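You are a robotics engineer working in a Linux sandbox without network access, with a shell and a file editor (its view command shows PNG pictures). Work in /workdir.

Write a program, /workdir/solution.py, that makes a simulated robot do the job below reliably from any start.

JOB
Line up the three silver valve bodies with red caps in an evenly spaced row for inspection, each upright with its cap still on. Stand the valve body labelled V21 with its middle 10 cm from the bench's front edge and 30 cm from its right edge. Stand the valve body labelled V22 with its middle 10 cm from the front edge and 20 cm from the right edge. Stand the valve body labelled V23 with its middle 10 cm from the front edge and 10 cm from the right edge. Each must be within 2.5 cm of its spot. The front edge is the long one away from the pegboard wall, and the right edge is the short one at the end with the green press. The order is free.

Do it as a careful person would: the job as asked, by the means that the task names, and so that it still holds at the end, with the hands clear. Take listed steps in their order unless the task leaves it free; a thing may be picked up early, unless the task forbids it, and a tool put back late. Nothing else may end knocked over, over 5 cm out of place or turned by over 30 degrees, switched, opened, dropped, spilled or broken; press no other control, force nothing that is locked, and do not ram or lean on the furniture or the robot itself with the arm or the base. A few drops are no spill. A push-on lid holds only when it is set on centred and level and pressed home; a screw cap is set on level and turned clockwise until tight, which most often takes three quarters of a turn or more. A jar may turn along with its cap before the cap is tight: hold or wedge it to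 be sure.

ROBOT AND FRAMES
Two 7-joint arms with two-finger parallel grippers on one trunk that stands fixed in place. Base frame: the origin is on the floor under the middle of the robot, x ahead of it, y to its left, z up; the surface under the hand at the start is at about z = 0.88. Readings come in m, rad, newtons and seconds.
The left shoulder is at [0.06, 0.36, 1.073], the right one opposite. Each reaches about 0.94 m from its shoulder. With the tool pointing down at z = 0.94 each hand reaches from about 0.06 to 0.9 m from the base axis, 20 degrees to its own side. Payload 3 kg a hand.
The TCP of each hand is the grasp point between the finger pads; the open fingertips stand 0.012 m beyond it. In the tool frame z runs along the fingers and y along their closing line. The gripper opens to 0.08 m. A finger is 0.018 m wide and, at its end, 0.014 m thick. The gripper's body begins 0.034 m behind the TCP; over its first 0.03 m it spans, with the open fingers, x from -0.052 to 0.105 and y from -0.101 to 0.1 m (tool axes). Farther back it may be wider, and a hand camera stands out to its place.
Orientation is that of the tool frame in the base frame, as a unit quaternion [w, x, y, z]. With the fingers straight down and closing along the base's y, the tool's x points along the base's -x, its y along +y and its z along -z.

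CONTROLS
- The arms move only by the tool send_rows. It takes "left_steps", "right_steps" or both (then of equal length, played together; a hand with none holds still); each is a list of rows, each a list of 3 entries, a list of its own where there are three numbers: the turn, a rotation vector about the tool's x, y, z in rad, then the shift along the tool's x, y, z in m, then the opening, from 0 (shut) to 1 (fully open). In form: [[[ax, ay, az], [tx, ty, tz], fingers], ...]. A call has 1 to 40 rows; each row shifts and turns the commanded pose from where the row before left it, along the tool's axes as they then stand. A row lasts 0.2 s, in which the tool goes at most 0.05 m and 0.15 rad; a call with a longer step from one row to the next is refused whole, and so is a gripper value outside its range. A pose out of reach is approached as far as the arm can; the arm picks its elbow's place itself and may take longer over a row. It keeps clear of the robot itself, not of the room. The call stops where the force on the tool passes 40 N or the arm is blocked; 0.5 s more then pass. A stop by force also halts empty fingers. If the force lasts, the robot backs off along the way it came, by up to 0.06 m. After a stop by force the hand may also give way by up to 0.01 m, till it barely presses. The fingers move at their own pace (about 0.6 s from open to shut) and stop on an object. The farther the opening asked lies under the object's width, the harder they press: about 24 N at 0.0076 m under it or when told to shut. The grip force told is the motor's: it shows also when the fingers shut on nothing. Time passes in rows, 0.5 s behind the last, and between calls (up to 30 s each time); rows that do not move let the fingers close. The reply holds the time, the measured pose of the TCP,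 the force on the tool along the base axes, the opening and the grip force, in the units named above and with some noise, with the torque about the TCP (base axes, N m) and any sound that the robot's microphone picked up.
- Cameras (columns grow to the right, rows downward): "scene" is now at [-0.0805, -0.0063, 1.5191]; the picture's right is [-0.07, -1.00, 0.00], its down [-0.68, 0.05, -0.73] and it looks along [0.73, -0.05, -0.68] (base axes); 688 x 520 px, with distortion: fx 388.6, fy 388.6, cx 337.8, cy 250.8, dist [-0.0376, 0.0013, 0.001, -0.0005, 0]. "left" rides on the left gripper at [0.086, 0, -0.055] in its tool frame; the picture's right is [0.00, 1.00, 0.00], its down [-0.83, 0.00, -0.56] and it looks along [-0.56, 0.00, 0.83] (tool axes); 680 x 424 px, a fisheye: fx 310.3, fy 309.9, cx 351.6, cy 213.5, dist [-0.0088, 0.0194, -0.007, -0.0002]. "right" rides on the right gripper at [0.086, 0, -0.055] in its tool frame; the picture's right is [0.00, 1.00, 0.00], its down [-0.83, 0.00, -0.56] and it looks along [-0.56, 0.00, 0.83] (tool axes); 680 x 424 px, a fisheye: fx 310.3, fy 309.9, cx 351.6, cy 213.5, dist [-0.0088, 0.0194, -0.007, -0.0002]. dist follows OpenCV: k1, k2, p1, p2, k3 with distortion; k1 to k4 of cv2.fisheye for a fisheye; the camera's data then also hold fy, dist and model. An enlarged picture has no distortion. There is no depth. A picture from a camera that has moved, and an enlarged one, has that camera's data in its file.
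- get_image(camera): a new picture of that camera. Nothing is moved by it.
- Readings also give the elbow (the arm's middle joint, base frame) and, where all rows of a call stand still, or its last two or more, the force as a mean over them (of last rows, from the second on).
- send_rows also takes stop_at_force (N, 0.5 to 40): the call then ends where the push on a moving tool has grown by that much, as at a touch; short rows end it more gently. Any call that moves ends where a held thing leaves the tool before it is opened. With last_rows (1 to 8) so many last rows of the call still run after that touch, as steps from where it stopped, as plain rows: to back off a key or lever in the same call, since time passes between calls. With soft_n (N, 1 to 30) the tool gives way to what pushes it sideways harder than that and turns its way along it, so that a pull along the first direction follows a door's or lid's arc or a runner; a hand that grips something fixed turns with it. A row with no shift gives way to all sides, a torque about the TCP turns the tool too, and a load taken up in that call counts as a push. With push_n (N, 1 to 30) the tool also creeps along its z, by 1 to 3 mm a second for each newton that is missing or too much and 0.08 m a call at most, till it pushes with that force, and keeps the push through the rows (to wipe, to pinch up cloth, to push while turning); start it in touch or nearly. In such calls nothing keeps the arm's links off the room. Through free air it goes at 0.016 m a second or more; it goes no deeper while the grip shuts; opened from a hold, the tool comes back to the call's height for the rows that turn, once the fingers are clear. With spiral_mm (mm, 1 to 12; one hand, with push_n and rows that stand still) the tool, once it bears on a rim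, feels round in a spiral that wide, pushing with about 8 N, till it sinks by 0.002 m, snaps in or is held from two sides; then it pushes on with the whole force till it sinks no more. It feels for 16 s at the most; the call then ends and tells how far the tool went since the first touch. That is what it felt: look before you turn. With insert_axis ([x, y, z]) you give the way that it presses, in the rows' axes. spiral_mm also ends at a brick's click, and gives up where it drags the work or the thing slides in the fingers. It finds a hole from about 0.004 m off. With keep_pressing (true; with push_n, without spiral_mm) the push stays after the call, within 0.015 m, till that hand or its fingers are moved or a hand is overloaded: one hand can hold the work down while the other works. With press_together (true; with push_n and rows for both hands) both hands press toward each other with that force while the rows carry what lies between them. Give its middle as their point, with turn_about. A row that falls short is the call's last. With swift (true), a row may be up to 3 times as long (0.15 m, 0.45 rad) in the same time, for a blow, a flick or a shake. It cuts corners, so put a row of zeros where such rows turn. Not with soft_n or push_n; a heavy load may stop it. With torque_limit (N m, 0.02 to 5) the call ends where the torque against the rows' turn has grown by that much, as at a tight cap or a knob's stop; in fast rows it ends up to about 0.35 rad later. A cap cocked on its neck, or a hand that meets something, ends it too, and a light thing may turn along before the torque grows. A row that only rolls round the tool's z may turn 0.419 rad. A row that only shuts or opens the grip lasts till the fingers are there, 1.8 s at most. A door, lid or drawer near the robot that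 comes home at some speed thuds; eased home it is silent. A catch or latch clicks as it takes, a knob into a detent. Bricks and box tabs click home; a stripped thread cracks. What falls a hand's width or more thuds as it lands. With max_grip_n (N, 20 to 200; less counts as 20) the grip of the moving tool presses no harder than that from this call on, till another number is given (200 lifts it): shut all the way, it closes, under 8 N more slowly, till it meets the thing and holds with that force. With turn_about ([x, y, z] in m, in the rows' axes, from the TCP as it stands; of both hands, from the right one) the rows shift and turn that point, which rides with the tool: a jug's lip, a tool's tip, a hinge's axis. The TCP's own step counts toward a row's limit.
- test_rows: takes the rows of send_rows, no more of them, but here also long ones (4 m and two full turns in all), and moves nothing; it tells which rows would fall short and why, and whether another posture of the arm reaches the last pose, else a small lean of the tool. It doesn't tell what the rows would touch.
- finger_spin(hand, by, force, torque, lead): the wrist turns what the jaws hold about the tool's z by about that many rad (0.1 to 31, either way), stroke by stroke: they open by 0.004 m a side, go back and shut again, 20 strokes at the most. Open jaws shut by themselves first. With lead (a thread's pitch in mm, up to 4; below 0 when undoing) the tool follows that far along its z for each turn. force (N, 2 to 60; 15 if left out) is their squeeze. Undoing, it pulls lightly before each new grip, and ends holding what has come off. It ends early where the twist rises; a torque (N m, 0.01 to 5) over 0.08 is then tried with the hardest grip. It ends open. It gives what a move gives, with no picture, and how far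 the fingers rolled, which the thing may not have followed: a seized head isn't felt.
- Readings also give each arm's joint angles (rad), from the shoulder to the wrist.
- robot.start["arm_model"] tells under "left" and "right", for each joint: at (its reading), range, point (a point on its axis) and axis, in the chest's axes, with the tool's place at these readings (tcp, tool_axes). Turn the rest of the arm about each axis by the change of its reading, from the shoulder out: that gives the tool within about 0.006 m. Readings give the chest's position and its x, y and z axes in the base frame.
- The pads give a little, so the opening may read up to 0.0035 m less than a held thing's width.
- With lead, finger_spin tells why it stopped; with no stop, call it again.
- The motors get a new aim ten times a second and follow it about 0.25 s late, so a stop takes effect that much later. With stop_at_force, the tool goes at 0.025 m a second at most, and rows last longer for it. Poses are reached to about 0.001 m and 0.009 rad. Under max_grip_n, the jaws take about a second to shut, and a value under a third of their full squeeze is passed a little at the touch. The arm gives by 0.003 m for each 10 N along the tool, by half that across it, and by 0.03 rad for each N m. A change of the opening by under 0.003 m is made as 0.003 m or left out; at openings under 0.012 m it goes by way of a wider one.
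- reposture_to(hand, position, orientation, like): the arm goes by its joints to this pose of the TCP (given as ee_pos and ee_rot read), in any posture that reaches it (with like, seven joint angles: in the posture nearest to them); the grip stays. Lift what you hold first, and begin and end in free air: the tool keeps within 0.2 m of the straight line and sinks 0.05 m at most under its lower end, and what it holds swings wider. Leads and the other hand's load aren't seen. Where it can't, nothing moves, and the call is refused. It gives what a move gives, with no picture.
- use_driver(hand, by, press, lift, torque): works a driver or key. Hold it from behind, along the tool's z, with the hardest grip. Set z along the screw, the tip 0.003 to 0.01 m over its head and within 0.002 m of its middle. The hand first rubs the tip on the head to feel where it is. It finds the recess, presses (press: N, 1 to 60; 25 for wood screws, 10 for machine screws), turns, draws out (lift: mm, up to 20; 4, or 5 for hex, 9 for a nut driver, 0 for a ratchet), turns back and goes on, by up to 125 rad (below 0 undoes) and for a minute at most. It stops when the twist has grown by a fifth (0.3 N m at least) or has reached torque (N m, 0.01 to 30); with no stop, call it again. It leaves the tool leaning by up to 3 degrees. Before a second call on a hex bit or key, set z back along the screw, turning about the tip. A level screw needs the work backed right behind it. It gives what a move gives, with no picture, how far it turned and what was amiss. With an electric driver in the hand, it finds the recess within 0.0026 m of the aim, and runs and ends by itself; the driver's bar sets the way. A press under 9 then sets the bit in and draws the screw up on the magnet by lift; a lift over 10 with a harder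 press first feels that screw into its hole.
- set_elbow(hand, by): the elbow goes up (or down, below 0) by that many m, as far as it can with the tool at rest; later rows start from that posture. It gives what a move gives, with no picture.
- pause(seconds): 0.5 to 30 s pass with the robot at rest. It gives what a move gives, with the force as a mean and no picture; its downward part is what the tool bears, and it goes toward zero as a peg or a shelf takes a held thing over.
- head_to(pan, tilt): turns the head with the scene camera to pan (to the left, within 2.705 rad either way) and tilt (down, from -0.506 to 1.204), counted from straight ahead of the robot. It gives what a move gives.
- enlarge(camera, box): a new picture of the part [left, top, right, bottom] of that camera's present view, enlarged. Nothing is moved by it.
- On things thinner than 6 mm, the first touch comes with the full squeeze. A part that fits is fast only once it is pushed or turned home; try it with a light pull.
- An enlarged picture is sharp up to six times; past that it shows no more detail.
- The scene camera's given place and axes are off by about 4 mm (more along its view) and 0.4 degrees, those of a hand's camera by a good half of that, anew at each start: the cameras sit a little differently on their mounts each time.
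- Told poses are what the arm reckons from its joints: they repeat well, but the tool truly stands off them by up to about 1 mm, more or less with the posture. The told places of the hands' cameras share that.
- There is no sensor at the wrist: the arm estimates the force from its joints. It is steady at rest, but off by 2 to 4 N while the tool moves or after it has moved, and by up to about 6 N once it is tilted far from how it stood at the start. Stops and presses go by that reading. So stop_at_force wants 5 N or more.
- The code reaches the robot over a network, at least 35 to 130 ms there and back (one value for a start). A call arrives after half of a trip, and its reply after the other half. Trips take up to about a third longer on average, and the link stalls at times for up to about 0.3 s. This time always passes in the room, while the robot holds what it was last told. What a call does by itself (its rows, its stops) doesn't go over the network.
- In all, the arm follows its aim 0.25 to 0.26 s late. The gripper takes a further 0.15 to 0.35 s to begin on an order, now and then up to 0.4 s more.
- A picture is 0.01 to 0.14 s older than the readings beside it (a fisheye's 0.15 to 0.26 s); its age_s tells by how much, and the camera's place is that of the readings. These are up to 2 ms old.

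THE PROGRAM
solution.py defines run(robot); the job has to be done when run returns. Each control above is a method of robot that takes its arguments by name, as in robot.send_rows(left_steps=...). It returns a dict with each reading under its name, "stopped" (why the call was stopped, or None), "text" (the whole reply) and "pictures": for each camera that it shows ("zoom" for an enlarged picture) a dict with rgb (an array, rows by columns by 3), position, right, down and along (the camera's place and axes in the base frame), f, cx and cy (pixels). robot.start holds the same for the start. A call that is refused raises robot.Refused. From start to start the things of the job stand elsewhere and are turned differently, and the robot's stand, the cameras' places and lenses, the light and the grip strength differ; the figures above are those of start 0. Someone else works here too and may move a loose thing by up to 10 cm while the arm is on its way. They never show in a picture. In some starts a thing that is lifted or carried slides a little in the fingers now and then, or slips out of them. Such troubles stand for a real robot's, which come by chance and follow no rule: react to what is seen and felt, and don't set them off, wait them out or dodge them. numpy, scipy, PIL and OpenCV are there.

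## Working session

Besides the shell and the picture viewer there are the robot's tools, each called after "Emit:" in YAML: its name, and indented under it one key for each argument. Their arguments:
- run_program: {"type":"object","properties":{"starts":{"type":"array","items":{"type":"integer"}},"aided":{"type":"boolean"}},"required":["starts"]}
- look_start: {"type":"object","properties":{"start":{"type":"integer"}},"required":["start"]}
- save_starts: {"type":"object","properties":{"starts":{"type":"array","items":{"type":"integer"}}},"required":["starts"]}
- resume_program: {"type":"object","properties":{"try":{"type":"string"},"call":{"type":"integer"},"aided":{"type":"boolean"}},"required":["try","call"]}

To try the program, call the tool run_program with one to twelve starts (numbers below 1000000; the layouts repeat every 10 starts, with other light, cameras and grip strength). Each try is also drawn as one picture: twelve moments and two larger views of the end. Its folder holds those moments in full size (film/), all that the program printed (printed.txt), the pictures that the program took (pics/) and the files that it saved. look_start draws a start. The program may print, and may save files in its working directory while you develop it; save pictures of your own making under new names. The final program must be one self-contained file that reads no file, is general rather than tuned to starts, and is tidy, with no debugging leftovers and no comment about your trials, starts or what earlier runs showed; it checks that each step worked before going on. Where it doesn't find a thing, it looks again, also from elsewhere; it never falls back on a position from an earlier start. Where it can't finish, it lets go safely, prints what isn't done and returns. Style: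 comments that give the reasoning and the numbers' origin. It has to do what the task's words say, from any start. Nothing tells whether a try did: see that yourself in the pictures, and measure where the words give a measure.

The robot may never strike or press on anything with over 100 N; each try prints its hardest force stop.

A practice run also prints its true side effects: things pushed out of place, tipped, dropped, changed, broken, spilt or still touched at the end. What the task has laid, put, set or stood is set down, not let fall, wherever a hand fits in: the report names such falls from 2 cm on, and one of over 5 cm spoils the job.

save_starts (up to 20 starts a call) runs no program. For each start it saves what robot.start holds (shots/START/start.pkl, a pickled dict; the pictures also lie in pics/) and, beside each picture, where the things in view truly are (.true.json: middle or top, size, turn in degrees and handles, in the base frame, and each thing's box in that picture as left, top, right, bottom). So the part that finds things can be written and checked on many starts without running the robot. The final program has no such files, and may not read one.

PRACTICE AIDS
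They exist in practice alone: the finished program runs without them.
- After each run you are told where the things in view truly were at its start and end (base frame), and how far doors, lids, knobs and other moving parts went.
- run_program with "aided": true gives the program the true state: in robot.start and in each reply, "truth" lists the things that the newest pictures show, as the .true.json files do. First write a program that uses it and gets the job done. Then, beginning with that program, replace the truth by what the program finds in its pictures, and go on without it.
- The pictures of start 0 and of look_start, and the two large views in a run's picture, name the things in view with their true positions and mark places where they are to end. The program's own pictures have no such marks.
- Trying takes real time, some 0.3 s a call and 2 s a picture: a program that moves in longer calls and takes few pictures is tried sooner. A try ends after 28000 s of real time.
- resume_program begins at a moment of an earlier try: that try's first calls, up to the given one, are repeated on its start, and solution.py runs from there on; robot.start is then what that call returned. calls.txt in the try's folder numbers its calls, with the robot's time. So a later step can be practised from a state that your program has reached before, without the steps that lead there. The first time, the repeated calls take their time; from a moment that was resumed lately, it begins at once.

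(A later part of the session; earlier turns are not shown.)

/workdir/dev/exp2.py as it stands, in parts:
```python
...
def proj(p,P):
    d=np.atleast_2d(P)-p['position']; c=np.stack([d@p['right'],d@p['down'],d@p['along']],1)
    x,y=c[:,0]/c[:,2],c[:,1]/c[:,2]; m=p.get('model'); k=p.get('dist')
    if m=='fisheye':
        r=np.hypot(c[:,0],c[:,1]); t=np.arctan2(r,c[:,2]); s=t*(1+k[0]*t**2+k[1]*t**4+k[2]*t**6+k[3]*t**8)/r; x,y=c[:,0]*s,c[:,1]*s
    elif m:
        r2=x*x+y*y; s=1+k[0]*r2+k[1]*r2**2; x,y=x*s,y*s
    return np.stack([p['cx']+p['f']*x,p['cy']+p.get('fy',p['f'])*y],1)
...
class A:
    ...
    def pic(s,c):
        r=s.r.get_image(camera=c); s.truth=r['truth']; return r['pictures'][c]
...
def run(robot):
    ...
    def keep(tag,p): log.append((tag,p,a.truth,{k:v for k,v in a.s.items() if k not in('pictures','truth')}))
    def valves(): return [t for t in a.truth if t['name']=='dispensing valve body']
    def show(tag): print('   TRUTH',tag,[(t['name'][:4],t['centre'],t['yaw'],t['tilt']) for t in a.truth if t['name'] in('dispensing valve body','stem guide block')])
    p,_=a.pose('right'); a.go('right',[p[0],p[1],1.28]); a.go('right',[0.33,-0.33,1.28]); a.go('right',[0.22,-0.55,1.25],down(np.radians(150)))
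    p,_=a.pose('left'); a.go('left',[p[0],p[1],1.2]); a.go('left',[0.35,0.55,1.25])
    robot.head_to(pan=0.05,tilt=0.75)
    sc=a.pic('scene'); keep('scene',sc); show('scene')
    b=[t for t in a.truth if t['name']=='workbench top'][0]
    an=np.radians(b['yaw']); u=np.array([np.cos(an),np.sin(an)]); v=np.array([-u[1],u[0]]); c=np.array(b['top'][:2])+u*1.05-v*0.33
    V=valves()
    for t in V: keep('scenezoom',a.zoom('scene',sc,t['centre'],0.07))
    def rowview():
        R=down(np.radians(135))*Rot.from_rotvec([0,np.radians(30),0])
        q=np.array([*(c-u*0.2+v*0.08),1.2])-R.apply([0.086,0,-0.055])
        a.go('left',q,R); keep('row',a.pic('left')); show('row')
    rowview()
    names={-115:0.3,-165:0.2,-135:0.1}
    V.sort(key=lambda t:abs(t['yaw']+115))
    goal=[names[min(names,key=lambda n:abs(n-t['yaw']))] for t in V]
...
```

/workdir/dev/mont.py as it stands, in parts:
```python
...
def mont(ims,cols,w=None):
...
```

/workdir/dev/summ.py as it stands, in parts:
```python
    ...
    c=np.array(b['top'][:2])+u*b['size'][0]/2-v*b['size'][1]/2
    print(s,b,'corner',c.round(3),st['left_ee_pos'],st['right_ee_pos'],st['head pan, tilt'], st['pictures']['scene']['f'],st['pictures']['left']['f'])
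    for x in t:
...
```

View /workdir/dev/a.png

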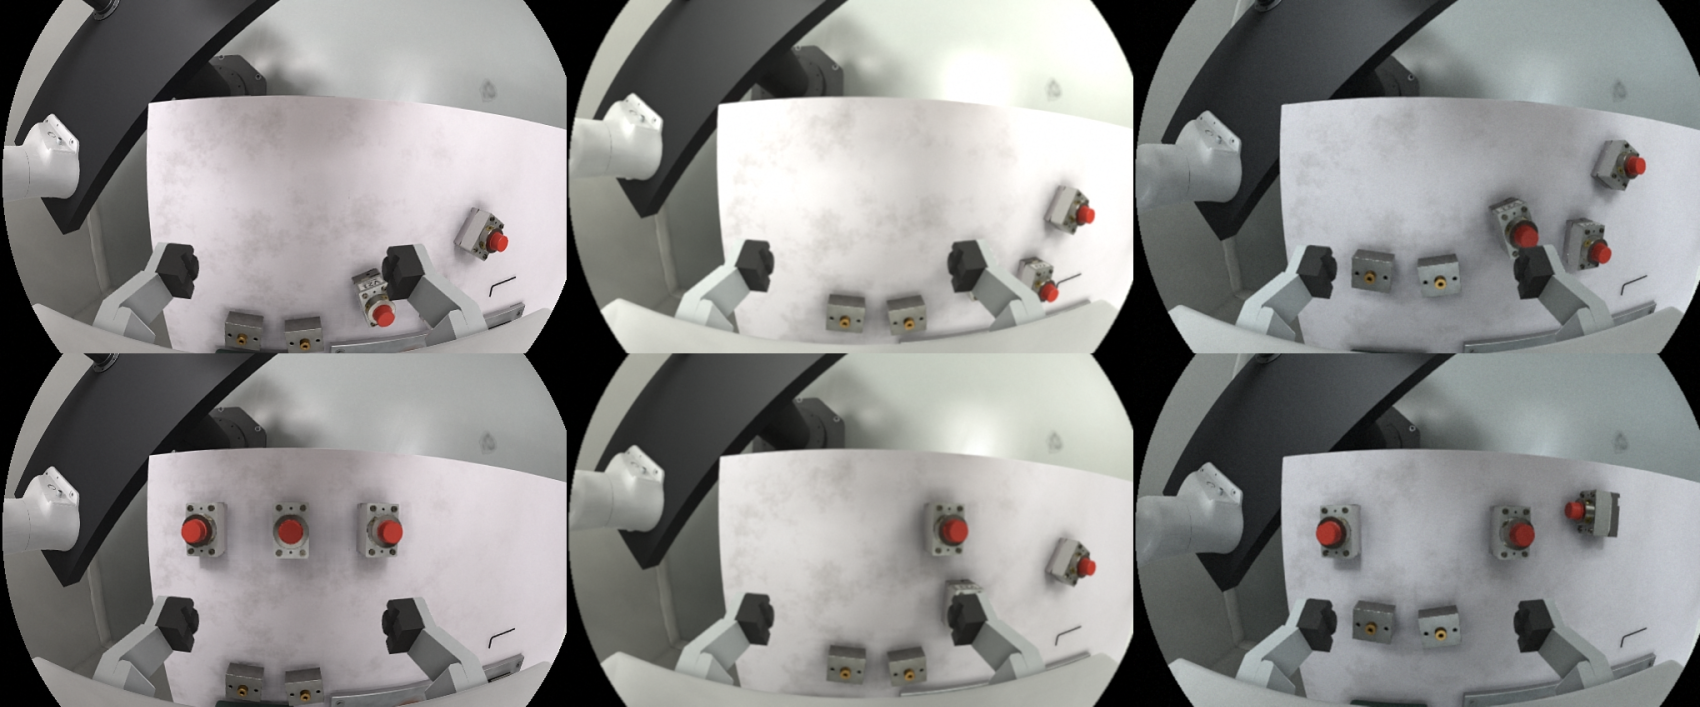

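```bash
cd /workdir; cat > dev/vis.py <<'E'
import itertools
from dataclasses import dataclass

import cv2
import numpy as np
from scipy import ndimage, optimize
from scipy.spatial.transform import Rotation

BENCH_Z = 0.88
UP = np.array([0.0, 0.0, 1.0])
HALF_LENGTH, HALF_WIDTH, BLOCK_TOP = 0.030, 0.019, 0.045
SEAM = 0.020
SCREW_X, SCREW_Y, SCREW_TOP, SCREW_RADIUS = 0.024, 0.0125, 0.0485, 0.0034
BOSS_RINGS = [(0.018, BLOCK_TOP), (0.018, 0.059)]
CAP_RINGS = [(0.0115, 0.060), (0.0115, 0.062), (0.0095, 0.076)]
CAP_MIDDLE, CAP_TOP = 0.068, 0.076


def heading(angle):
    return np.array([np.cos(angle), np.sin(angle)])


def wrap(angle, period=2 * np.pi):
    return (angle + period / 2) % period - period / 2


def above(xy, height):
    xy = np.asarray(xy, float)
    return np.concatenate([xy, np.full(xy.shape[:-1] + (1,), BENCH_Z + height)], axis=-1)


def project(pic, points):
    rays = np.asarray(points, float) - pic["position"]
    x, y, z = rays @ pic["right"], rays @ pic["down"], rays @ pic["along"]
    seen = z > 0.2 * np.hypot(x, y)
    z = np.where(seen, z, 1.0)
    x, y = x / z, y / z
    r2, k = x * x + y * y + 1e-12, pic.get("dist")
    if pic.get("model") == "fisheye":
        t = np.arctan(np.sqrt(r2))
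        scale = t * np.polyval([*k[::-1], 1.0], t * t) / np.sqrt(r2)
        x, y = x * scale, y * scale
    elif k is not None:
        seen &= r2 < 3.0
        scale = np.polyval([k[4], k[1], k[0], 1.0], r2)
        x, y = (x * scale + 2 * k[2] * x * y + k[3] * (r2 + 2 * x * x),
                y * scale + 2 * k[3] * x * y + k[2] * (r2 + 2 * y * y))
    pixels = np.stack([pic["cx"] + pic["f"] * x, pic["cy"] + pic.get("fy", pic["f"]) * y], axis=-1)
    return np.where(seen[..., None], pixels, -1e4)


def colours(pic, points):
    pixels = project(pic, points).astype(np.float32)
    return cv2.remap(pic["rgb"].astype(np.float32), pixels[..., 0], pixels[..., 1], cv2.INTER_LINEAR)


def grid(origin, row_step, column_step, rows, columns):
    return origin + np.arange(rows)[:, None, None] * row_step + np.arange(columns)[None, :, None] * column_step


def is_red(rgb):
    r, g, b = np.moveaxis(rgb, -1, 0)
    return (r > 45) & (r > 1.55 * g) & (r > 1.55 * b) & (g - b < 0.25 * (r - b))


def close_up(pic, centre, half=0.075, step=0.0005):
    along = centre - pic["position"]
    distance = np.linalg.norm(along)
    along = along / distance
    right = np.cross(pic["down"], along)
    right /= np.linalg.norm(right)
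    down = np.cross(along, right)
    n = round(half / step)
    points = grid(centre - half * (right + down), step * down, step * right, 2 * n + 1, 2 * n + 1)
    return {"position": pic["position"], "right": right, "down": down, "along": along,
            "f": distance / step, "cx": n, "cy": n, "rgb": colours(pic, points)}


def ring_points(xy, rings):
    circle = heading(np.linspace(0, 2 * np.pi, 24, endpoint=False)).T
    return np.vstack([above(xy + radius * circle, height) for radius, height in rings])


def outline(pic, points):
    mask = np.zeros(pic["rgb"].shape[:2], np.uint8)
    hull = cv2.convexHull(np.round(project(pic, points) * 16).astype(np.int32))
    return cv2.fillConvexPoly(mask, hull, 1, shift=4).astype(bool)


def onto_plane(camera, points, height):
    """Where the camera's rays through the points meet the level plane at that height."""
    rays = points - camera
    return (camera + rays * (BENCH_Z + height - camera[2]) / rays[..., 2:])[..., :2]


def find_caps(pic, centre, half, step):
    n = round(2 * half / step)
    points = grid(above(np.asarray(centre) - half, CAP_MIDDLE), [step, 0, 0], [0, step, 0], n, n)
    red = ndimage.binary_opening(is_red(colours(pic, points)), iterations=2)
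    blobs, count = ndimage.label(red)
    caps = []
    for index in range(1, count + 1):
        blob = points[blobs == index][:, :2]
        xy = blob.mean(axis=0)
        shadow = onto_plane(pic["position"], ring_points(xy, CAP_RINGS), CAP_MIDDLE)
        expected = cv2.contourArea(cv2.convexHull(shadow.astype(np.float32)))
        size = len(blob) * step ** 2 / expected
        if 0.3 < size < 1.8:
            caps.append((xy,size))
    return caps


def block_edges():
    """Points on the block's edges, a step along each edge, and the normals of the two faces that meet there."""
    points, tangents, faces = [], [], []

    def add(a, b, face, other_face):
        a, b = np.array(a), np.array(b)
        length = np.linalg.norm(b - a)
        for t in np.arange(0.002, length - 0.001, 0.0015):
            points.append(a + (b - a) * t / length)
            tangents.append((b - a) / length)
            faces.append((face, other_face))

    corners = np.array([[1, -1], [1, 1], [-1, 1], [-1, -1]]) * [HALF_LENGTH, HALF_WIDTH]
    sides = [(1, 0, 0), (0, 1, 0), (-1, 0, 0), (0, -1, 0)]
    for i, side in enumerate(sides):
        a, b = corners[i], corners[(i + 1) % 4]
        add((*a, BLOCK_TOP), (*b, BLOCK_TOP), UP, UP)
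        add((*a, 0), (*b, 0), side, side)
        add((*a, 0), (*a, BLOCK_TOP), side, sides[i - 1])
    for corner in np.sign(corners) * [SCREW_X, SCREW_Y]:
        for angle in np.linspace(0, 2 * np.pi, 14, endpoint=False):
            points.append((*(corner + SCREW_RADIUS * heading(angle)), SCREW_TOP - 0.001))
            tangents.append((*heading(angle + np.pi / 2), 0))
            faces.append((UP, UP))
    return np.array(points, float), np.array(tangents, float), np.array(faces, float)


EDGE_POINTS, EDGE_TANGENTS, EDGE_FACES = block_edges()


def edge_field(rgb, blur):
    smooth = cv2.GaussianBlur(np.log(rgb + 10), (0, 0), blur)
    gx, gy = cv2.Sobel(smooth, -1, 1, 0), cv2.Sobel(smooth, -1, 0, 1)
    xx, yy, xy = (gx * gx).sum(-1), (gy * gy).sum(-1), (gx * gy).sum(-1)
    strength = xx + yy
    field = np.dstack([xx - yy, 2 * xy]) / (strength + 6 * np.median(strength) + 1e-6)[..., None]
    return cv2.GaussianBlur(field, (0, 0), blur)


def edge_score(view, field, xy, yaw):
    turn = Rotation.from_euler("z", yaw).as_matrix().T
    points = above(xy, 0) + EDGE_POINTS @ turn
    facing = np.einsum("nfi,ni->nf", EDGE_FACES @ turn, view["position"] - points).max(axis=1) > 0
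    pixels = project(view, points[facing])
    dx, dy = (project(view, points[facing] + 1e-4 * EDGE_TANGENTS[facing] @ turn) - pixels).T
    double = 2 * np.arctan2(dy, dx)
    found = [ndimage.map_coordinates(field[..., i], pixels.T[::-1], order=1) for i in (0, 1)]
    return -np.mean(found[0] * np.cos(double) + found[1] * np.sin(double))


def fit_valve(pic, xy):
    view = close_up(pic, above(xy, BLOCK_TOP))
    red = is_red(view["rgb"])
    for _ in range(4):
        cap = outline(view, ring_points(xy, CAP_RINGS))
        blob = red & ndimage.binary_dilation(cap, iterations=12)
        if blob.sum() < 0.2 * cap.sum():
            return None
        row, column = np.subtract(ndimage.center_of_mass(blob), ndimage.center_of_mass(cap))
        point = above(xy, CAP_MIDDLE)
        depth = (point - view["position"]) @ view["along"]
        point = point + (column * view["right"] + row * view["down"]) * depth / view["f"]
        xy = onto_plane(view["position"], point, CAP_MIDDLE)
    overlap = (blob & cap).sum() / (blob | cap).sum()
    field = edge_field(view["rgb"], 1.2)
    field[outline(view, ring_points(xy, BOSS_RINGS)) | cap] = 0
    yaws = np.radians(np.arange(0, 180, 3))
    shifts = [np.array(s) for s in itertools.product((-0.0012, 0, 0.0012), repeat=2)]
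    scores = np.array([[edge_score(view, field, xy + s, yaw) for s in shifts] for yaw in yaws])
    i, j = np.unravel_index(scores.argmax(), scores.shape)
    start = np.array([*(xy + shifts[j]), yaws[i]])
    best = optimize.minimize(lambda p: -edge_score(view, field, p[:2], p[2]), start, method="Nelder-Mead",
                             options={"initial_simplex": start + np.diag([0.001, 0.001, 0.03, 0])[:, :3],
                                      "xatol": 2e-4, "fatol": 1e-3})
    rival = scores[np.abs(wrap(yaws - yaws[i], np.pi)) > 0.3].max()
    return dict(xy=best.x[:2], yaw=best.x[2], score=-best.fun, rival=rival, overlap=overlap, capxy=xy, view=view, field=field)
E
cat > dev/t_fit.py <<'E'
import pickle,sys,glob,time,cv2,numpy as np
sys.path.insert(0,'dev'); from mont import mont; from vis import *
rows=[];ims=[]
for f in sorted(glob.glob('runs/004_start*/log.pkl')):
    for l in pickle.load(open(f,'rb')):
        tag,p,T=l[:3]
        if tag not in('scenezoom','hover','row'): continue
        V=[t for t in T if t['name']=='dispensing valve body' and t['tilt']==0]
        if tag=='hover': V=[min(V,key=lambda t:np.linalg.norm(np.subtract(t['centre'],l[3]['left_ee_pos'])))]; tag+='%.2f'%l[3]['left_ee_pos'][2]
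        if tag=='scenezoom': V=[min(V,key=lambda t:np.linalg.norm(project(p,t['centre'])-340))]
        for t in V:
            c=np.array(t['centre'][:2]); t0=time.time()
            caps=find_caps(p,c,0.04,0.001)
            if not caps: print(f[5:15],tag,'no cap',c); continue
            xy,size=min(caps,key=lambda k:np.linalg.norm(k[0]-c))
            r=fit_valve(p,xy)
            if r is None: print(f,tag,'none'); continue
            e=np.degrees(wrap(r['yaw']-np.radians(t['yaw']-90),np.pi))
            rows.append((tag,np.linalg.norm(r['xy']-c)*1000,abs(e),r['score'],r['score']-r['rival'],r['overlap'],size,np.linalg.norm(r['xy']-r['capxy'])*1000,time.time()-t0))
            if abs(e)>3 or r['score']<0.2 or r['overlap']<0.8 or len(rows)%40==0:
                im=np.clip(r['view']['rgb'],0,255).astype(np.uint8)[:,:,::-1].copy()
                turn=Rotation.from_euler('z',r['yaw']).as_matrix().T
                for q in project(r['view'],above(r['xy'],0)+EDGE_POINTS@turn): cv2.circle(im,tuple(np.round(q).astype(int)),0,(0,255,0))
                cv2.putText(im,'%s %.1f %.2f %.2f'%(tag,e,r['score'],r['overlap']),(2,12),0,0.45,(255,0,0)); ims.append(im)
np.set_printoptions(precision=2,suppress=True)
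print('xyerr yawerr score margin overlap size capoff time')
for tag in sorted({r[0] for r in rows}):
    a=np.array([r[1:] for r in rows if r[0]==tag]); print(tag,len(a),'\n min',a.min(0),'\n med',np.median(a,0),'\n max',a.max(0))
cv2.imwrite('dev/a.png',mont(ims[:18],6,1800))
E
python3 dev/t_fit.py
```

```text
004_start1 row no cap [0.749 0.057]
004_start2 row no cap [0.727 0.007]
004_start5 row no cap [ 0.661 -0.017]
004_start5 row no cap [ 0.624 -0.014]
004_start6 row no cap [ 0.678 -0.014]
xyerr yawerr score margin overlap size capoff time
hover0.98 10 
 min [0.61 0.09 0.32 0.22 0.75 1.07 0.45 0.12] 
 med [1.63 1.57 0.39 0.26 0.84 1.2  1.63 0.13] 
 max [3.57 3.74 0.43 0.3  0.94 1.36 2.82 0.13]
hover0.99 14 
 min [0.89 0.3  0.27 0.18 0.72 1.07 0.41 0.12] 
 med [1.7  1.68 0.39 0.24 0.82 1.23 2.07 0.13] 
 max [3.48 3.22 0.44 0.28 0.93 1.42 4.16 0.14]
hover1.06 24 
 min [0.77 0.04 0.46 0.29 0.86 1.02 0.12 0.12] 
 med [2.26 0.36 0.54 0.36 0.91 1.14 0.5  0.13] 
 max [3.79 0.86 0.63 0.44 0.96 1.21 1.57 0.14]
row 42 
 min [0.29 0.01 0.12 0.09 0.4  0.41 0.04 0.11] 
 med [2.47 0.4  0.56 0.38 0.85 1.21 0.96 0.13] 
 max [ 9.81 21.98  0.66  0.49  0.97  1.45  2.79  0.14]
scenezoom 24 
 min [2.58 0.01 0.39 0.17 0.8  1.09 0.17 0.12] 
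 med [3.91 0.76 0.47 0.28 0.86 1.2  1.07 0.13] 
 max [18.19  2.17  0.6   0.41  0.93  1.29  2.95  0.15]
```

View /workdir/dev/a.png

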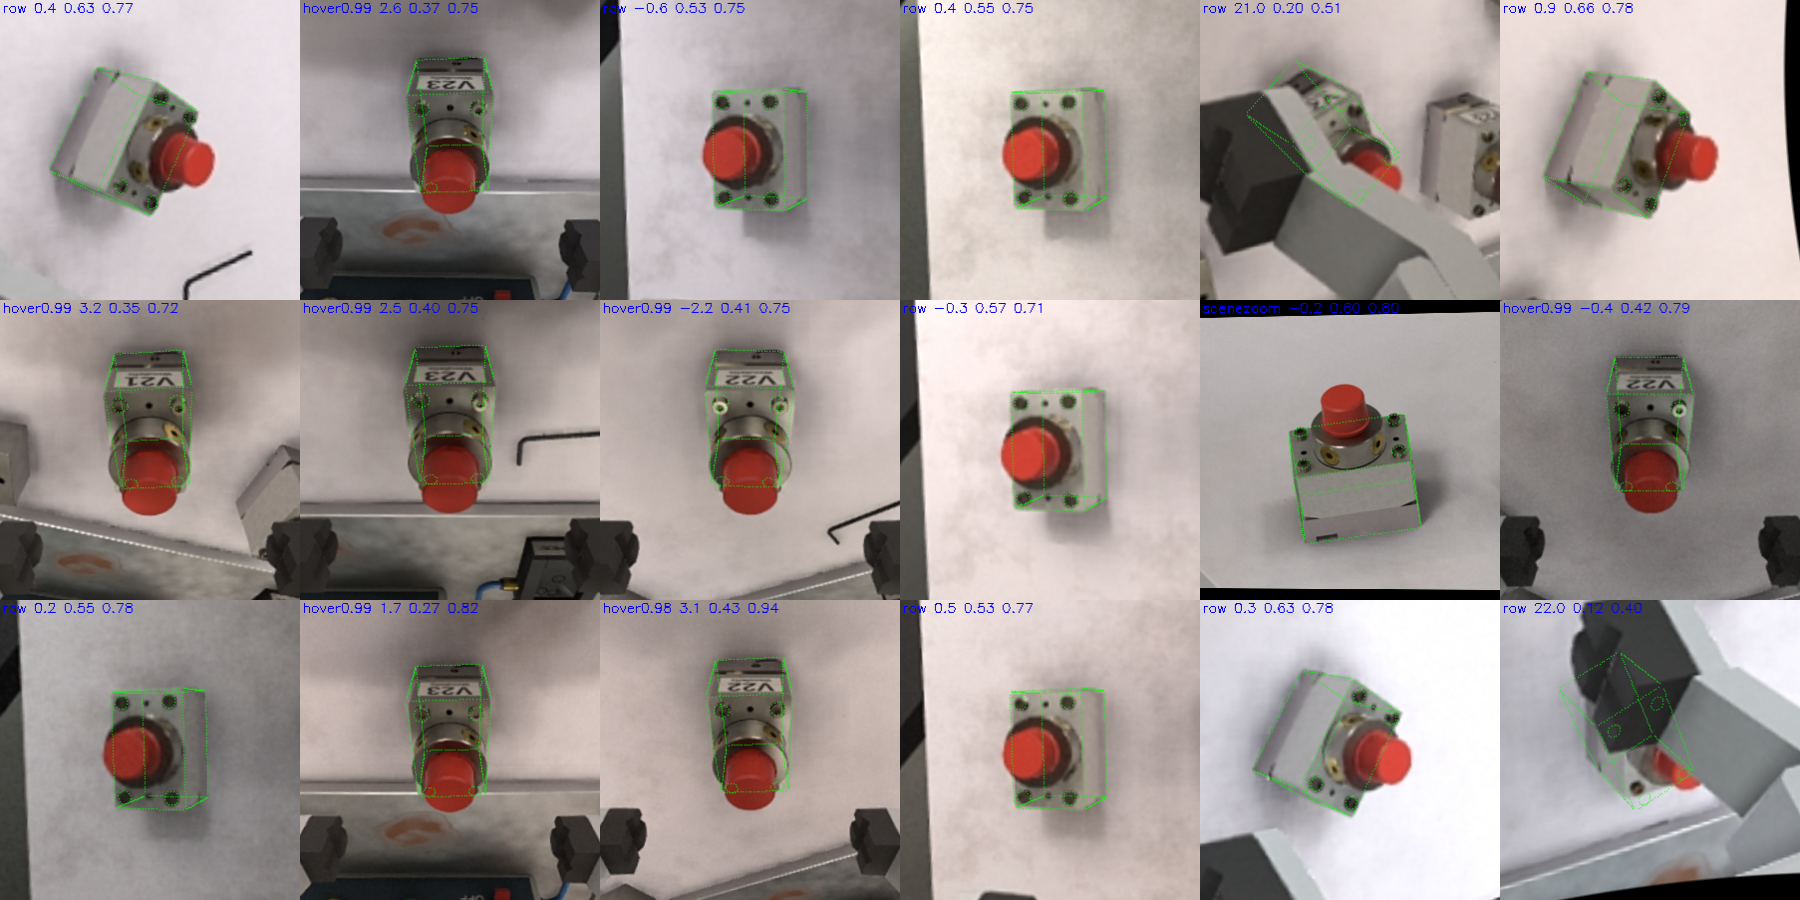

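```bash
cd /workdir; cat > dev/t_geo.py <<'E'
import pickle,sys,glob,time,cv2,numpy as np
sys.path.insert(0,'dev'); from mont import mont; import vis; from vis import *
D=[]
for f in sorted(glob.glob('runs/004_start*/log.pkl')):
    for l in pickle.load(open(f,'rb')):
        tag,p,T=l[:3]
        if tag not in('scenezoom','hover'): continue
        V=[t for t in T if t['name']=='dispensing valve body' and t['tilt']==0]
        t=min(V,key=lambda t:np.linalg.norm(np.subtract(t['centre'],l[3]['left_ee_pos']))) if tag=='hover' else min(V,key=lambda t:np.linalg.norm(project(p,t['centre'])-340))
        c=np.array(t['centre'][:2]); xy,size=min(find_caps(p,c,0.04,0.001),key=lambda k:np.linalg.norm(k[0]-c))
        r=fit_valve(p,xy); r['yaw']=np.radians(t['yaw']-90)+wrap(r['yaw']-np.radians(t['yaw']-90),np.pi); r['t']=t; r['p']=p; r['tag']=tag+('%.1f'%l[3]['left_ee_pos'][2] if tag=='hover' else ''); D.append(r)
ims=[]
for name in (-115,-165,-135):
  for tag in ('scenezoom','hover1.1','hover1.0'):
    for r in [r for r in D if r['t']['yaw']==name and r['tag']==tag][:2]:
        n=np.array([*heading(r['yaw']),0]); e=np.array([-n[1],n[0],0])
        im=colours(r['p'],grid(above(r['xy'],0.046)+n*0.030-e*0.02,-UP*1e-4,e*1e-4,280,400)); im=np.clip(im*230/np.percentile(im,98),0,255).astype(np.uint8)[:,:,::-1].copy()
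        for k in range(0,400,50): cv2.line(im,(0,k),(10,k),(0,255,0)); cv2.line(im,(k,0),(k,10),(0,255,0))
        ims.append(im)
cv2.imwrite('dev/a.png',mont(ims,6,1800))
pickle.dump(D,open('dev/D.pkl','wb'))
E
python3 dev/t_geo.py
```

```text
(no output)
```

View /workdir/dev/a.png

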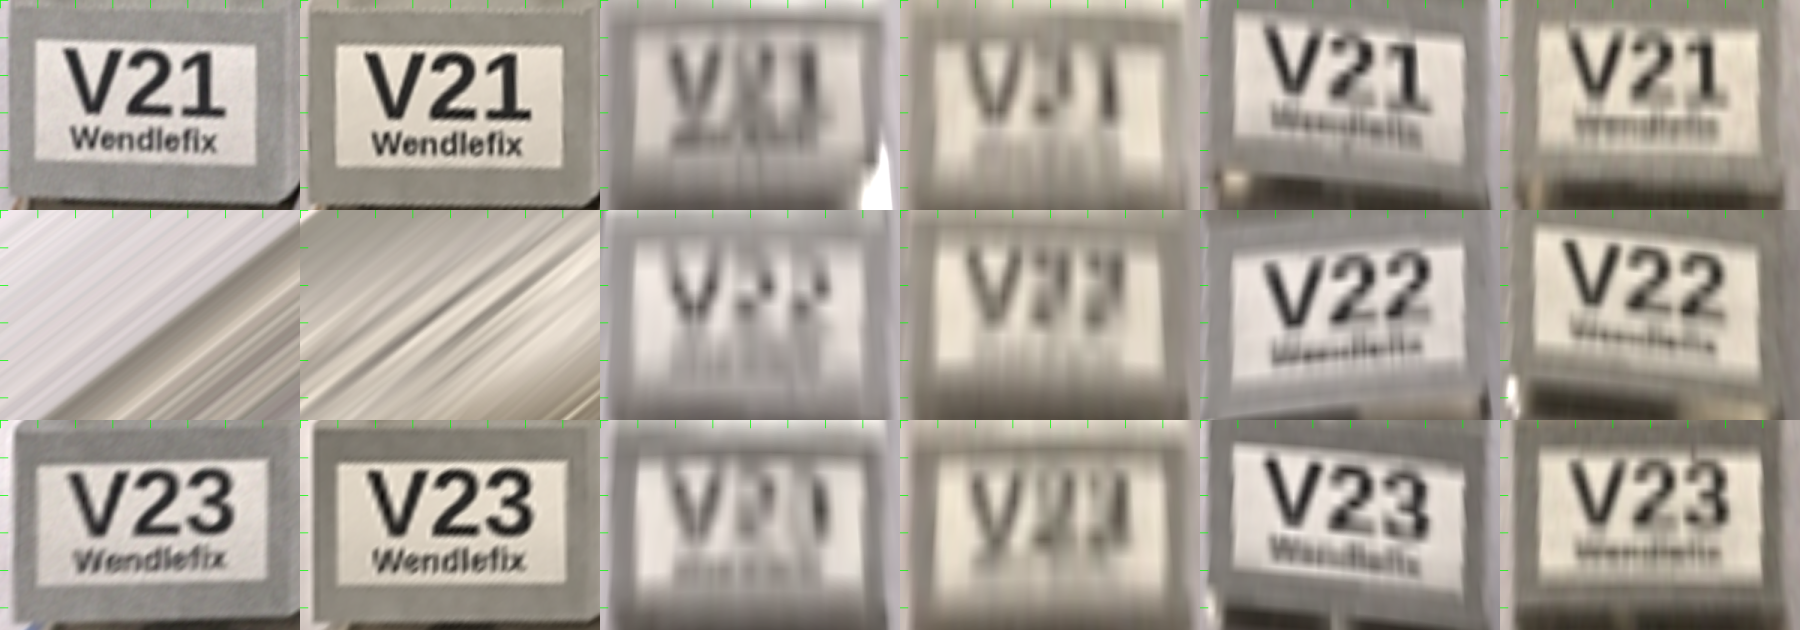

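```bash
cd /workdir; cat > dev/t_geo2.py <<'E'
import pickle,sys,numpy as np
sys.path.insert(0,'dev'); import vis; from vis import *
D=pickle.load(open('dev/D.pkl','rb'))[::3]
def total():
    vis.EDGE_POINTS,vis.EDGE_TANGENTS,vis.EDGE_FACES=vis.block_edges(); s=[];e=[]
    for r in D:
        st=np.array([*r['xy'],r['yaw']])
        b=optimize.minimize(lambda p:-vis.edge_score(r['view'],r['field'],p[:2],p[2]),st,method='Nelder-Mead',options={'initial_simplex':st+np.diag([.001,.001,.03,0])[:,:3],'xatol':2e-4,'fatol':1e-3})
        s.append(-b.fun); e.append(abs(np.degrees(wrap(b.x[2]-np.radians(r['t']['yaw']-90),np.pi))))
    return round(np.mean(s),3),round(np.mean(e),2)
for rep in range(2):
  for k in ('HALF_WIDTH','HALF_LENGTH','SCREW_X','SCREW_Y','BLOCK_TOP','SCREW_TOP','SCREW_RADIUS'):
    v0=getattr(vis,k); res=[]
    for d in (-0.001,-0.0005,0,0.0005,0.001):
        setattr(vis,k,v0+d); res.append((total(),round(v0+d,4)))
    setattr(vis,k,max(res)[1])
    if rep: print(k,max(res))
E
python3 dev/t_geo2.py
cat >> dev/vis.py <<'E'


GLYPHS = {
    "V": [(-3.1, 8.2), (0, 0.5), (3.1, 8.2)],
    "1": [(-2, 6.5), (0.5, 8.1), (0.5, 0.7), (-2.1, 0.7), (3.2, 0.7)],
    "2": [(-2.1, 6.6), (-1.4, 7.7), (0, 8.1), (1.5, 7.6), (2.1, 6.3), (1.4, 4.9), (-1.3, 2.5), (-2.3, 0.7),
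          (2.4, 0.7)],
    "3": [(-2.1, 6.7), (-1.3, 7.8), (0, 8.1), (1.5, 7.6), (2, 6.4), (1.3, 4.9), (-0.3, 4.5), (1.5, 4), (2.3, 2.5),
          (1.6, 1.1), (0, 0.6), (-1.5, 1.1), (-2.3, 2.1)],
}
NAMES = ("V21", "V22", "V23")


def lettering(name):
    image = np.full((50, 125), 255, np.uint8)
    for letter, middle in zip(name, (-7.35, 0.0, 6.9)):
        stroke = np.array([(62 + 5 * (middle + x), 46 - 5 * y) for x, y in GLYPHS[letter]])
        cv2.polylines(image, [np.round(stroke).astype(np.int32)], False, 0, 7)
    return cv2.GaussianBlur(image.astype(np.float32), (0, 0), 1.5)


def read_label(pic, xy, yaw):
    for facing in (yaw, yaw + np.pi):
        normal, across = np.append(heading(facing), 0), np.append(heading(facing + np.pi / 2), 0)
        middle = above(xy, 0.0345) + HALF_LENGTH * normal
        ray = pic["position"] - middle
        if ray @ normal < 0.15 * np.linalg.norm(ray):
            continue
        scores = {name: (-1.0, -1.0) for name in NAMES}
        for slope in (-0.12, -0.06, 0, 0.06, 0.12):
            column = across + slope * UP
            face = colours(pic, grid(middle + 0.010 * UP - 0.017 * column, -2e-4 * UP, 2e-4 * column, 100, 170))
            face = face.mean(axis=-1)
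            for name in NAMES:
                word = lettering(name)
                _, match, _, (x, y) = cv2.minMaxLoc(cv2.matchTemplate(face, word, cv2.TM_CCOEFF_NORMED))
                digit = cv2.matchTemplate(face[y:y + 50, x + 80:x + 120], word[:, 80:120], cv2.TM_CCOEFF_NORMED)
                scores[name] = max(scores[name], (match, float(digit[0, 0])))
        first, second = sorted(NAMES, key=lambda name: -scores[name][1])[:2]
        return first, scores[first][0], scores[first][1], scores[first][1] - scores[second][1]
    return None


@dataclass
class Bench:
    corner: np.ndarray
    angle: float

    def point(self, from_right, from_front):
        left, back = heading(self.angle), heading(self.angle - np.pi / 2)
        return self.corner + np.multiply.outer(from_right, left) + np.multiply.outer(from_front, back)

    def measure(self, xy):
        return (xy - self.corner) @ np.array([heading(self.angle), heading(self.angle - np.pi / 2)]).T


def find_corner(pic):
    step, n = 0.005, 480
    offsets = (np.arange(n) - n / 2) * step
    middle = np.array([0.6, 0.0])
    plan = colours(pic, above(middle + np.stack(np.meshgrid(offsets, offsets, indexing="ij"), axis=-1), 0))
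    seen = ndimage.binary_erosion(plan.sum(axis=-1) > 0, iterations=4)
    light = cv2.GaussianBlur(np.log(plan.mean(axis=-1) + 10), (0, 0), 1)
    slope = np.dstack(np.gradient(light)) * seen[..., None]
    slope /= np.linalg.norm(slope, axis=-1, keepdims=True) + 0.02
    found = []
    for angle in np.radians(np.arange(0, 360, 1.0)):
        left, back = heading(angle), heading(angle - np.pi / 2)
        warp = np.array([[back[1], left[1], 0], [back[0], left[0], 0]])
        warp[:, 2] = n / 2 - warp[:, :2] @ [n / 2, n / 2]
        turned = cv2.warpAffine(slope, warp, (n, n), flags=cv2.INTER_LINEAR | cv2.WARP_INVERSE_MAP)
        inward, leftward = (turned @ back).astype(np.float32), (turned @ left).astype(np.float32)
        front = cv2.blur(inward - abs(leftward), (1, 200), anchor=(0, 0), borderType=cv2.BORDER_CONSTANT)
        right = cv2.blur(leftward - abs(inward), (110, 1), anchor=(0, 0), borderType=cv2.BORDER_CONSTANT)
        _, score, _, (j, i) = cv2.minMaxLoc(np.minimum(front, right) + 0.5 * (front + right))
        found.append((score / 2, Bench(middle + offsets[i] * left + offsets[j] * back, angle)))
    return sorted(found, key=lambda f: -f[0])


def refine_corner(pic, bench, reach):
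    """Edges from above."""
    across = np.arange(-reach, reach, 0.0005)
    lines = []
    for along, place in ((np.arange(0.03, 0.50, 0.005), lambda a, c: bench.point(a, c)),
                         (np.arange(0.03, 0.28, 0.005), lambda a, c: bench.point(c, a))):
        strip = colours(pic, above(place(*np.meshgrid(along, across, indexing="ij")), 0))
        step = ndimage.gaussian_filter(np.log(strip + 10), (0.7, 2.5, 0), order=(0, 1, 0))
        tint = step - step.mean(axis=-1, keepdims=True)
        strength = np.abs(step.mean(axis=-1)) + 2 * np.linalg.norm(tint, axis=-1)
        strength = strength / (strength + 4 * np.median(strength) + 1e-6)
        rows = np.arange(len(along))
        best = (0, 0, 0)
        for slope in np.arange(-0.06, 0.06, 0.002):
            columns = np.arange(len(across))[:, None] + slope * along / 0.0005
            votes = ndimage.map_coordinates(strength, [np.broadcast_to(rows, columns.shape), columns], order=1).mean(axis=1)
            best = max(best, (votes.max(), across[votes.argmax()], slope))
        lines.append(best)
    (front_votes, front_offset, front_slope), (right_votes, right_offset, right_slope) = lines
    return Bench(bench.point(right_offset, front_offset), bench.angle - front_slope), front_votes, right_votes, front_slope + right_slope
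E
cat > dev/t_lab.py <<'E'
import pickle,sys,glob,json,time,numpy as np
sys.path.insert(0,'dev'); import vis; from vis import *
D=pickle.load(open('dev/D.pkl','rb')); N={-115:'V21',-165:'V22',-135:'V23'}
for tag in ('scenezoom','hover1.1','hover1.0'):
  for y,n in N.items():
    R=[read_label(r['p'],r['xy'],r['yaw']) for r in D if r['tag']==tag and r['t']['yaw']==y]
    ok=[r for r in R if r]
    print(tag,n,len(R),len(ok),sum(r[0]==n for r in ok),np.round(np.min([r[1:] for r in ok],0),2) if ok else '')
def true_corner(T):
    b=[t for t in T if t['name']=='workbench top'][0]; a=np.radians(b['yaw']); u=heading(a); v=np.array([-u[1],u[0]]); return np.array(b['top'][:2])+u*1.05-v*0.33
for f in sorted(glob.glob('runs/004_start*/log.pkl')):
    L=pickle.load(open(f,'rb')); c=true_corner(L[0][2]); t0=time.time()
    F=find_corner(L[0][1]); s,b=F[0]; riv=[x[0] for x in F if abs(wrap(x[1].angle-b.angle))>0.1][0]
    print(f[9:15],'%.2f %.2f'%(s,riv),((b.corner-c)*1000).round(1),round(np.degrees(b.angle),1),'%.1fs'%(time.time()-t0),end=' | ')
    for l in L:
        if l[0]=='row':
            b2,v1,v2,sq=refine_corner(l[1],b,0.05); print(((b2.corner-c)*1000).round(1),'%.1f %.2f %.2f %.1f'%(np.degrees(b2.angle),v1,v2,np.degrees(sq)),end=' | ')
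    print()
for s in range(20):
    st=pickle.load(open(f'shots/{s}/start.pkl','rb')); c=true_corner(json.load(open(f'shots/{s}/pics/000_scene.true.json'))['things'])
    F=find_corner(st['pictures']['scene']); sc,b=F[0]; riv=[x[0] for x in F if abs(wrap(x[1].angle-b.angle))>0.1][0]
    print(s,'%.2f %.2f'%(sc,riv),((b.corner-c)*1000).round(),round(np.degrees(b.angle)),end=' ; ')
E
python3 dev/t_lab.py
```

```text
HALF_WIDTH ((np.float64(0.454), np.float64(0.61)), 0.019)
HALF_LENGTH ((np.float64(0.454), np.float64(0.73)), 0.03)
SCREW_X ((np.float64(0.454), np.float64(0.79)), 0.0235)
SCREW_Y ((np.float64(0.454), np.float64(0.79)), 0.0125)
BLOCK_TOP ((np.float64(0.454), np.float64(0.79)), 0.045)
SCREW_TOP ((np.float64(0.456), np.float64(0.71)), 0.05)
SCREW_RADIUS ((np.float64(0.456), np.float64(0.71)), 0.0024)
scenezoom V21 8 8 8 [0.85 0.79 0.16]
scenezoom V22 8 0 0 
scenezoom V23 8 8 8 [0.74 0.55 0.02]
hover1.1 V21 8 8 8 [0.67 0.66 0.02]
hover1.1 V22 8 8 4 [0.66 0.48 0.02]
hover1.1 V23 8 8 8 [0.64 0.5  0.05]
hover1.0 V21 8 8 8 [0.81 0.68 0.05]
hover1.0 V22 8 8 8 [0.81 0.68 0.15]
hover1.0 V23 8 8 8 [0.8  0.64 0.1 ]
start1 0.85 0.26 [-14.9   6.8] 45.0 0.8s | [-4.3 -0.2] 44.7 0.84 0.86 0.1 | [-6.4  1.2] 44.5 0.83 0.86 0.5 | 
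start2 0.84 0.31 [-12.  11.] 45.0 0.8s | [0.4 1.5] 45.0 0.76 0.85 -0.3 | [-1.4  2.5] 45.0 0.79 0.84 0.3 | 
start3 0.82 0.34 [-12.1  10.7] 45.0 0.8s | [-3.6 -4.2] 45.2 0.86 0.89 0.1 | [-1.8 -2.4] 45.3 0.86 0.89 -0.3 | 
start4 0.83 0.35 [-4.6 11. ] 45.0 0.8s | [-0.   0.8] 44.9 0.77 0.83 0.0 | [-2.9  1.5] 44.8 0.77 0.83 0.2 | 
start5 0.83 0.34 [-22.   14.2] 45.0 0.8s | [-0.4  1.8] 44.7 0.81 0.89 0.3 | [2.1 2.9] 44.8 0.82 0.88 -0.1 | 
start6 0.83 0.29 [-5.  10.7] 45.0 0.8s | [ 2.4 -0.3] 45.1 0.83 0.83 -0.6 | [-0.7  0.1] 45.0 0.83 0.83 0.0 | 
start7 0.85 0.37 [-8.5  7.1] 45.0 0.8s | [-2.9 -1.4] 45.1 0.88 0.88 0.6 | [-3.9  1.8] 45.2 0.88 0.89 0.1 | 
start8 0.85 0.39 [-5.  10.7] 45.0 0.9s | [-0.4 -0.3] 44.7 0.80 0.83 -0.3 | [-3.2  1.1] 44.2 0.79 0.80 0.5 | 
0 0.85 0.29 [-13.   4.] 44 ; 1 0.86 0.27 [-18.   3.] 45 ; 2 0.85 0.22 [-12.  11.] 45 ; 3 0.84 0.33 [-12.  11.] 45 ; 4 0.86 0.25 [-8. 15.] 45 ; 5 0.83 0.27 [-22.  14.] 45 ; 6 0.85 0.24 [-1.  7.] 45 ; 7 0.85 0.32 [-9.  7.] 45 ; 8 0.73 0.38 [-9.  7.] 45 ; 9 0.86 0.33 [-12.  11.] 45 ; 10 0.86 0.26 [-12.  10.] 45 ; 11 0.74 0.25 [-11.   3.] 45 ; 12 0.56 0.25 [-22.   8.] 46 ; 13 0.85 0.29 [-9.  0.] 45 ; 14 0.81 0.33 [-15.  14.] 45 ; 15 0.87 0.32 [-15.  14.] 45 ; 16 0.83 0.23 [-9.  0.] 45 ; 17 0.84 0.38 [-5.  4.] 45 ; 18 0.82 0.37 [-5. 11.] 45 ; 19 0.83 0.33 [-14.  25.] 44 ; 
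```

```bash
cd /workdir; cat > dev/t_lab2.py <<'E'
import pickle,sys,numpy as np
sys.path.insert(0,'dev'); import vis; from vis import *; from mont import mont
D=pickle.load(open('dev/D.pkl','rb')); N={-115:'V21',-165:'V22',-135:'V23'}
ims=[cv2.resize(lettering(n).astype(np.uint8),None,fx=1.7,fy=1.7) for n in NAMES]
R=[(read_label(r['p'],r['xy'],r['yaw']),r) for r in D if r['tag']!='hover1.1']
R=sorted([x for x in R if x[0]],key=lambda x:x[0][3])
for res,r in R[:9]:
    normal, across = np.append(heading(r['yaw']), 0), np.append(heading(r['yaw'] + np.pi / 2), 0)
    middle = above(r['xy'], 0.0345) + HALF_LENGTH * normal
    f=colours(r['p'], grid(middle + 0.010 * UP - 0.017 * across, -2e-4 * UP, 2e-4 * across, 100, 170))
    im=cv2.resize(np.clip(f*230/np.percentile(f,98),0,255).astype(np.uint8),None,fx=1.7,fy=1.7); cv2.putText(im,'%s %s %.2f %.2f %.2f'%(r['tag'][:5],*res),(0,165),0,0.5,(0,0,255)); ims.append(im)
cv2.imwrite('dev/a.png',mont(ims,6))
E
python3 dev/t_lab2.py
```

```text
(no output)
```

View /workdir/dev/a.png

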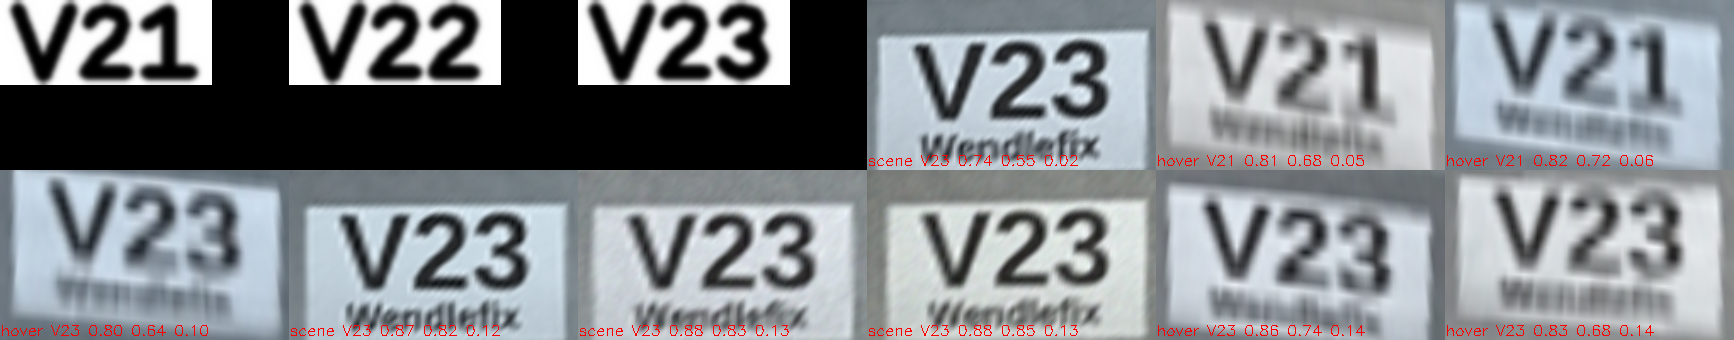

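```bash
cd /workdir; python3 - <<'E'
s=open('dev/vis.py').read()
a=s.index('def lettering'); b=s.index('@dataclass\nclass Bench')
s=s[:a]+'''def lettering(name):
    image = np.full((200, 500), 255, np.uint8)
    for letter, middle in zip(name, (-7.35, 0.0, 6.9)):
        stroke = np.array([(250 + 20 * (middle + x), 186 - 20 * y) for x, y in GLYPHS[letter]])
        cv2.polylines(image, [np.round(stroke).astype(np.int32)], False, 0, THICK)
    return cv2.GaussianBlur(cv2.resize(image, (125, 50), interpolation=cv2.INTER_AREA).astype(np.float32), (0, 0), 1.5)

THICK=30
def read_label(pic, xy, yaw):
    for facing in (yaw, yaw + np.pi):
        normal, across = np.append(heading(facing), 0), np.append(heading(facing + np.pi / 2), 0)
        middle = above(xy, 0.0345) + HALF_LENGTH * normal
        ray = pic["position"] - middle
        if ray @ normal < 0.15 * np.linalg.norm(ray):
            continue
        words = {name: lettering(name) for name in NAMES}
        scores = {name: (-1.0, -1.0) for name in NAMES}
        for slope, stretch in itertools.product(np.linspace(-0.12, 0.12, 7), np.linspace(0.88, 1.12, 7)):
            column = stretch * across + slope * UP
            face = colours(pic, grid(middle + 0.010 * UP - 0.018 * column, -2e-4 * UP, 2e-4 * column, 100, 180))
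            face = cv2.GaussianBlur(face.mean(axis=-1), (0, 0), 1)
            for name, word in words.items():
                _, match, _, (x, y) = cv2.minMaxLoc(cv2.matchTemplate(face, word, cv2.TM_CCOEFF_NORMED))
                digit = cv2.matchTemplate(face[y:y + 50, x + 80:x + 120], word[:, 80:120], cv2.TM_CCOEFF_NORMED)
                scores[name] = max(scores[name], (match, float(digit[0, 0])))
        first, second = sorted(NAMES, key=lambda name: -scores[name][1])[:2]
        return first, scores[first][0], scores[first][1], scores[first][1] - scores[second][1]
    return None


'''+s[b:]
s=s.replace('''    pixels = project(pic, points).astype(np.float32)
    return cv2.remap(pic["rgb"].astype(np.float32), pixels[..., 0], pixels[..., 1], cv2.INTER_LINEAR)''','''    pixels = project(pic, points).astype(np.float32)
    return cv2.remap(pic["rgb"], pixels[..., 0], pixels[..., 1], cv2.INTER_LINEAR).astype(np.float32)''')
open('dev/vis.py','w').write(s)
E
cat > dev/t_lab3.py <<'E'
import pickle,sys,time,numpy as np
sys.path.insert(0,'dev'); import vis; from vis import *
D=pickle.load(open('dev/D.pkl','rb')); N={-115:'V21',-165:'V22',-135:'V23'}
for th in (26,30):
  vis.THICK=th; t0=time.time()
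  for tag in ('scenezoom','hover1.0'):
    for y,n in N.items():
      R=[read_label(r['p'],r['xy'],r['yaw']) for r in D if r['tag']==tag and r['t']['yaw']==y]
      ok=[r for r in R if r]
      if ok: print(th,tag,n,len(ok),sum(r[0]==n for r in ok),np.round(np.min([r[1:] for r in ok],0),2),np.round(np.median([r[1:] for r in ok],0),2))
  print(time.time()-t0)
L=pickle.load(open('runs/003_start0/log.pkl','rb'))
for l in L:
    if l[0]=='hoverzoom':
        t=min([t for t in l[2] if t['name']=='dispensing valve body'],key=lambda t:np.linalg.norm(project(l[1],t['centre'])-340))
        r=fit_valve(l[1],np.array(t['centre'][:2])); print(N[t['yaw']],round(r['score'],2),round(np.degrees(r['yaw']),1),read_label(l[1],r['xy'],r['yaw']))
# faces with no label: long sides
print([np.round(read_label(r['p'],r['xy']-0.011*heading(r['yaw']+np.pi/2),r['yaw']+np.pi/2)[1:],2).tolist() for r in D if r['tag']=='scenezoom' and r['t']['yaw']==-165][:5])
E
python3 dev/t_lab3.py
```

```text
26 scenezoom V21 8 8 [0.94 0.91 0.28] [0.95 0.94 0.36]
26 scenezoom V23 8 8 [0.95 0.94 0.19] [0.96 0.96 0.2 ]
26 hover1.0 V21 8 8 [0.83 0.78 0.19] [0.88 0.86 0.24]
26 hover1.0 V22 8 8 [0.85 0.79 0.15] [0.89 0.86 0.2 ]
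26 hover1.0 V23 8 8 [0.82 0.77 0.16] [0.9  0.86 0.18]
8.25446605682373
30 scenezoom V21 8 8 [0.95 0.91 0.31] [0.96 0.94 0.36]
30 scenezoom V23 8 8 [0.95 0.95 0.2 ] [0.96 0.96 0.2 ]
30 hover1.0 V21 8 8 [0.84 0.8  0.19] [0.9  0.87 0.24]
30 hover1.0 V22 8 8 [0.87 0.82 0.14] [0.91 0.88 0.2 ]
30 hover1.0 V23 8 8 [0.84 0.79 0.16] [0.91 0.88 0.18]
8.404058694839478
V21 0.56 155.1 ('V21', 0.9500137567520142, 0.9304046034812927, 0.3344913721084595)
V21 0.41 155.5 ('V21', 0.9439674615859985, 0.9013261198997498, 0.3317839503288269)
V23 0.58 133.8 ('V23', 0.9559099078178406, 0.9442449808120728, 0.2089042067527771)
V23 0.47 134.8 ('V23', 0.9394372701644897, 0.9109207987785339, 0.1973831057548523)
V22 0.59 105.2 ('V22', 0.9608151912689209, 0.9725912809371948, 0.27460598945617676)
V22 0.41 108.7 ('V22', 0.9359279870986938, 0.9044644832611084, 0.2970905303955078)
[[0.28, 0.35, 0.03], [0.31, 0.5, 0.08], [0.3, 0.48, 0.1], [0.28, 0.41, 0.01], [0.28, 0.42, 0.16]]
```

```bash
cd /workdir; cat > dev/t_obs.py <<'E'
import pickle,sys,glob,numpy as np
sys.path.insert(0,'dev'); import vis; from vis import *; from mont import mont
ims=[]
for f in sorted(glob.glob('runs/004_start*/log.pkl')):
    L=pickle.load(open(f,'rb')); p=L[0][1]
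    b=find_corner(p)[0][1]
    r,fr=np.meshgrid(np.arange(0.8,-0.03,-0.002),np.arange(0.55,-0.03,-0.002))
    im=colours(p,above(b.point(r,fr),0)); g=im.mean(-1)
    lev=np.median(g[(r>0.03)&(r<0.6)&(fr>0.04)&(fr<0.25)])
    o=np.clip(im*200/lev,0,255).astype(np.uint8)[:,:,::-1].copy()
    for th,col in ((0.72,(255,0,0)),(0.6,(0,200,0))):
        m=(g<th*lev).astype(np.uint8)
        cv2.drawContours(o,cv2.findContours(m,cv2.RETR_LIST,cv2.CHAIN_APPROX_NONE)[0],-1,col,1)
    ims.append(o)
cv2.imwrite('dev/a.png',mont(ims,4))
E
python3 dev/t_obs.py
```

```text
(no output)
```

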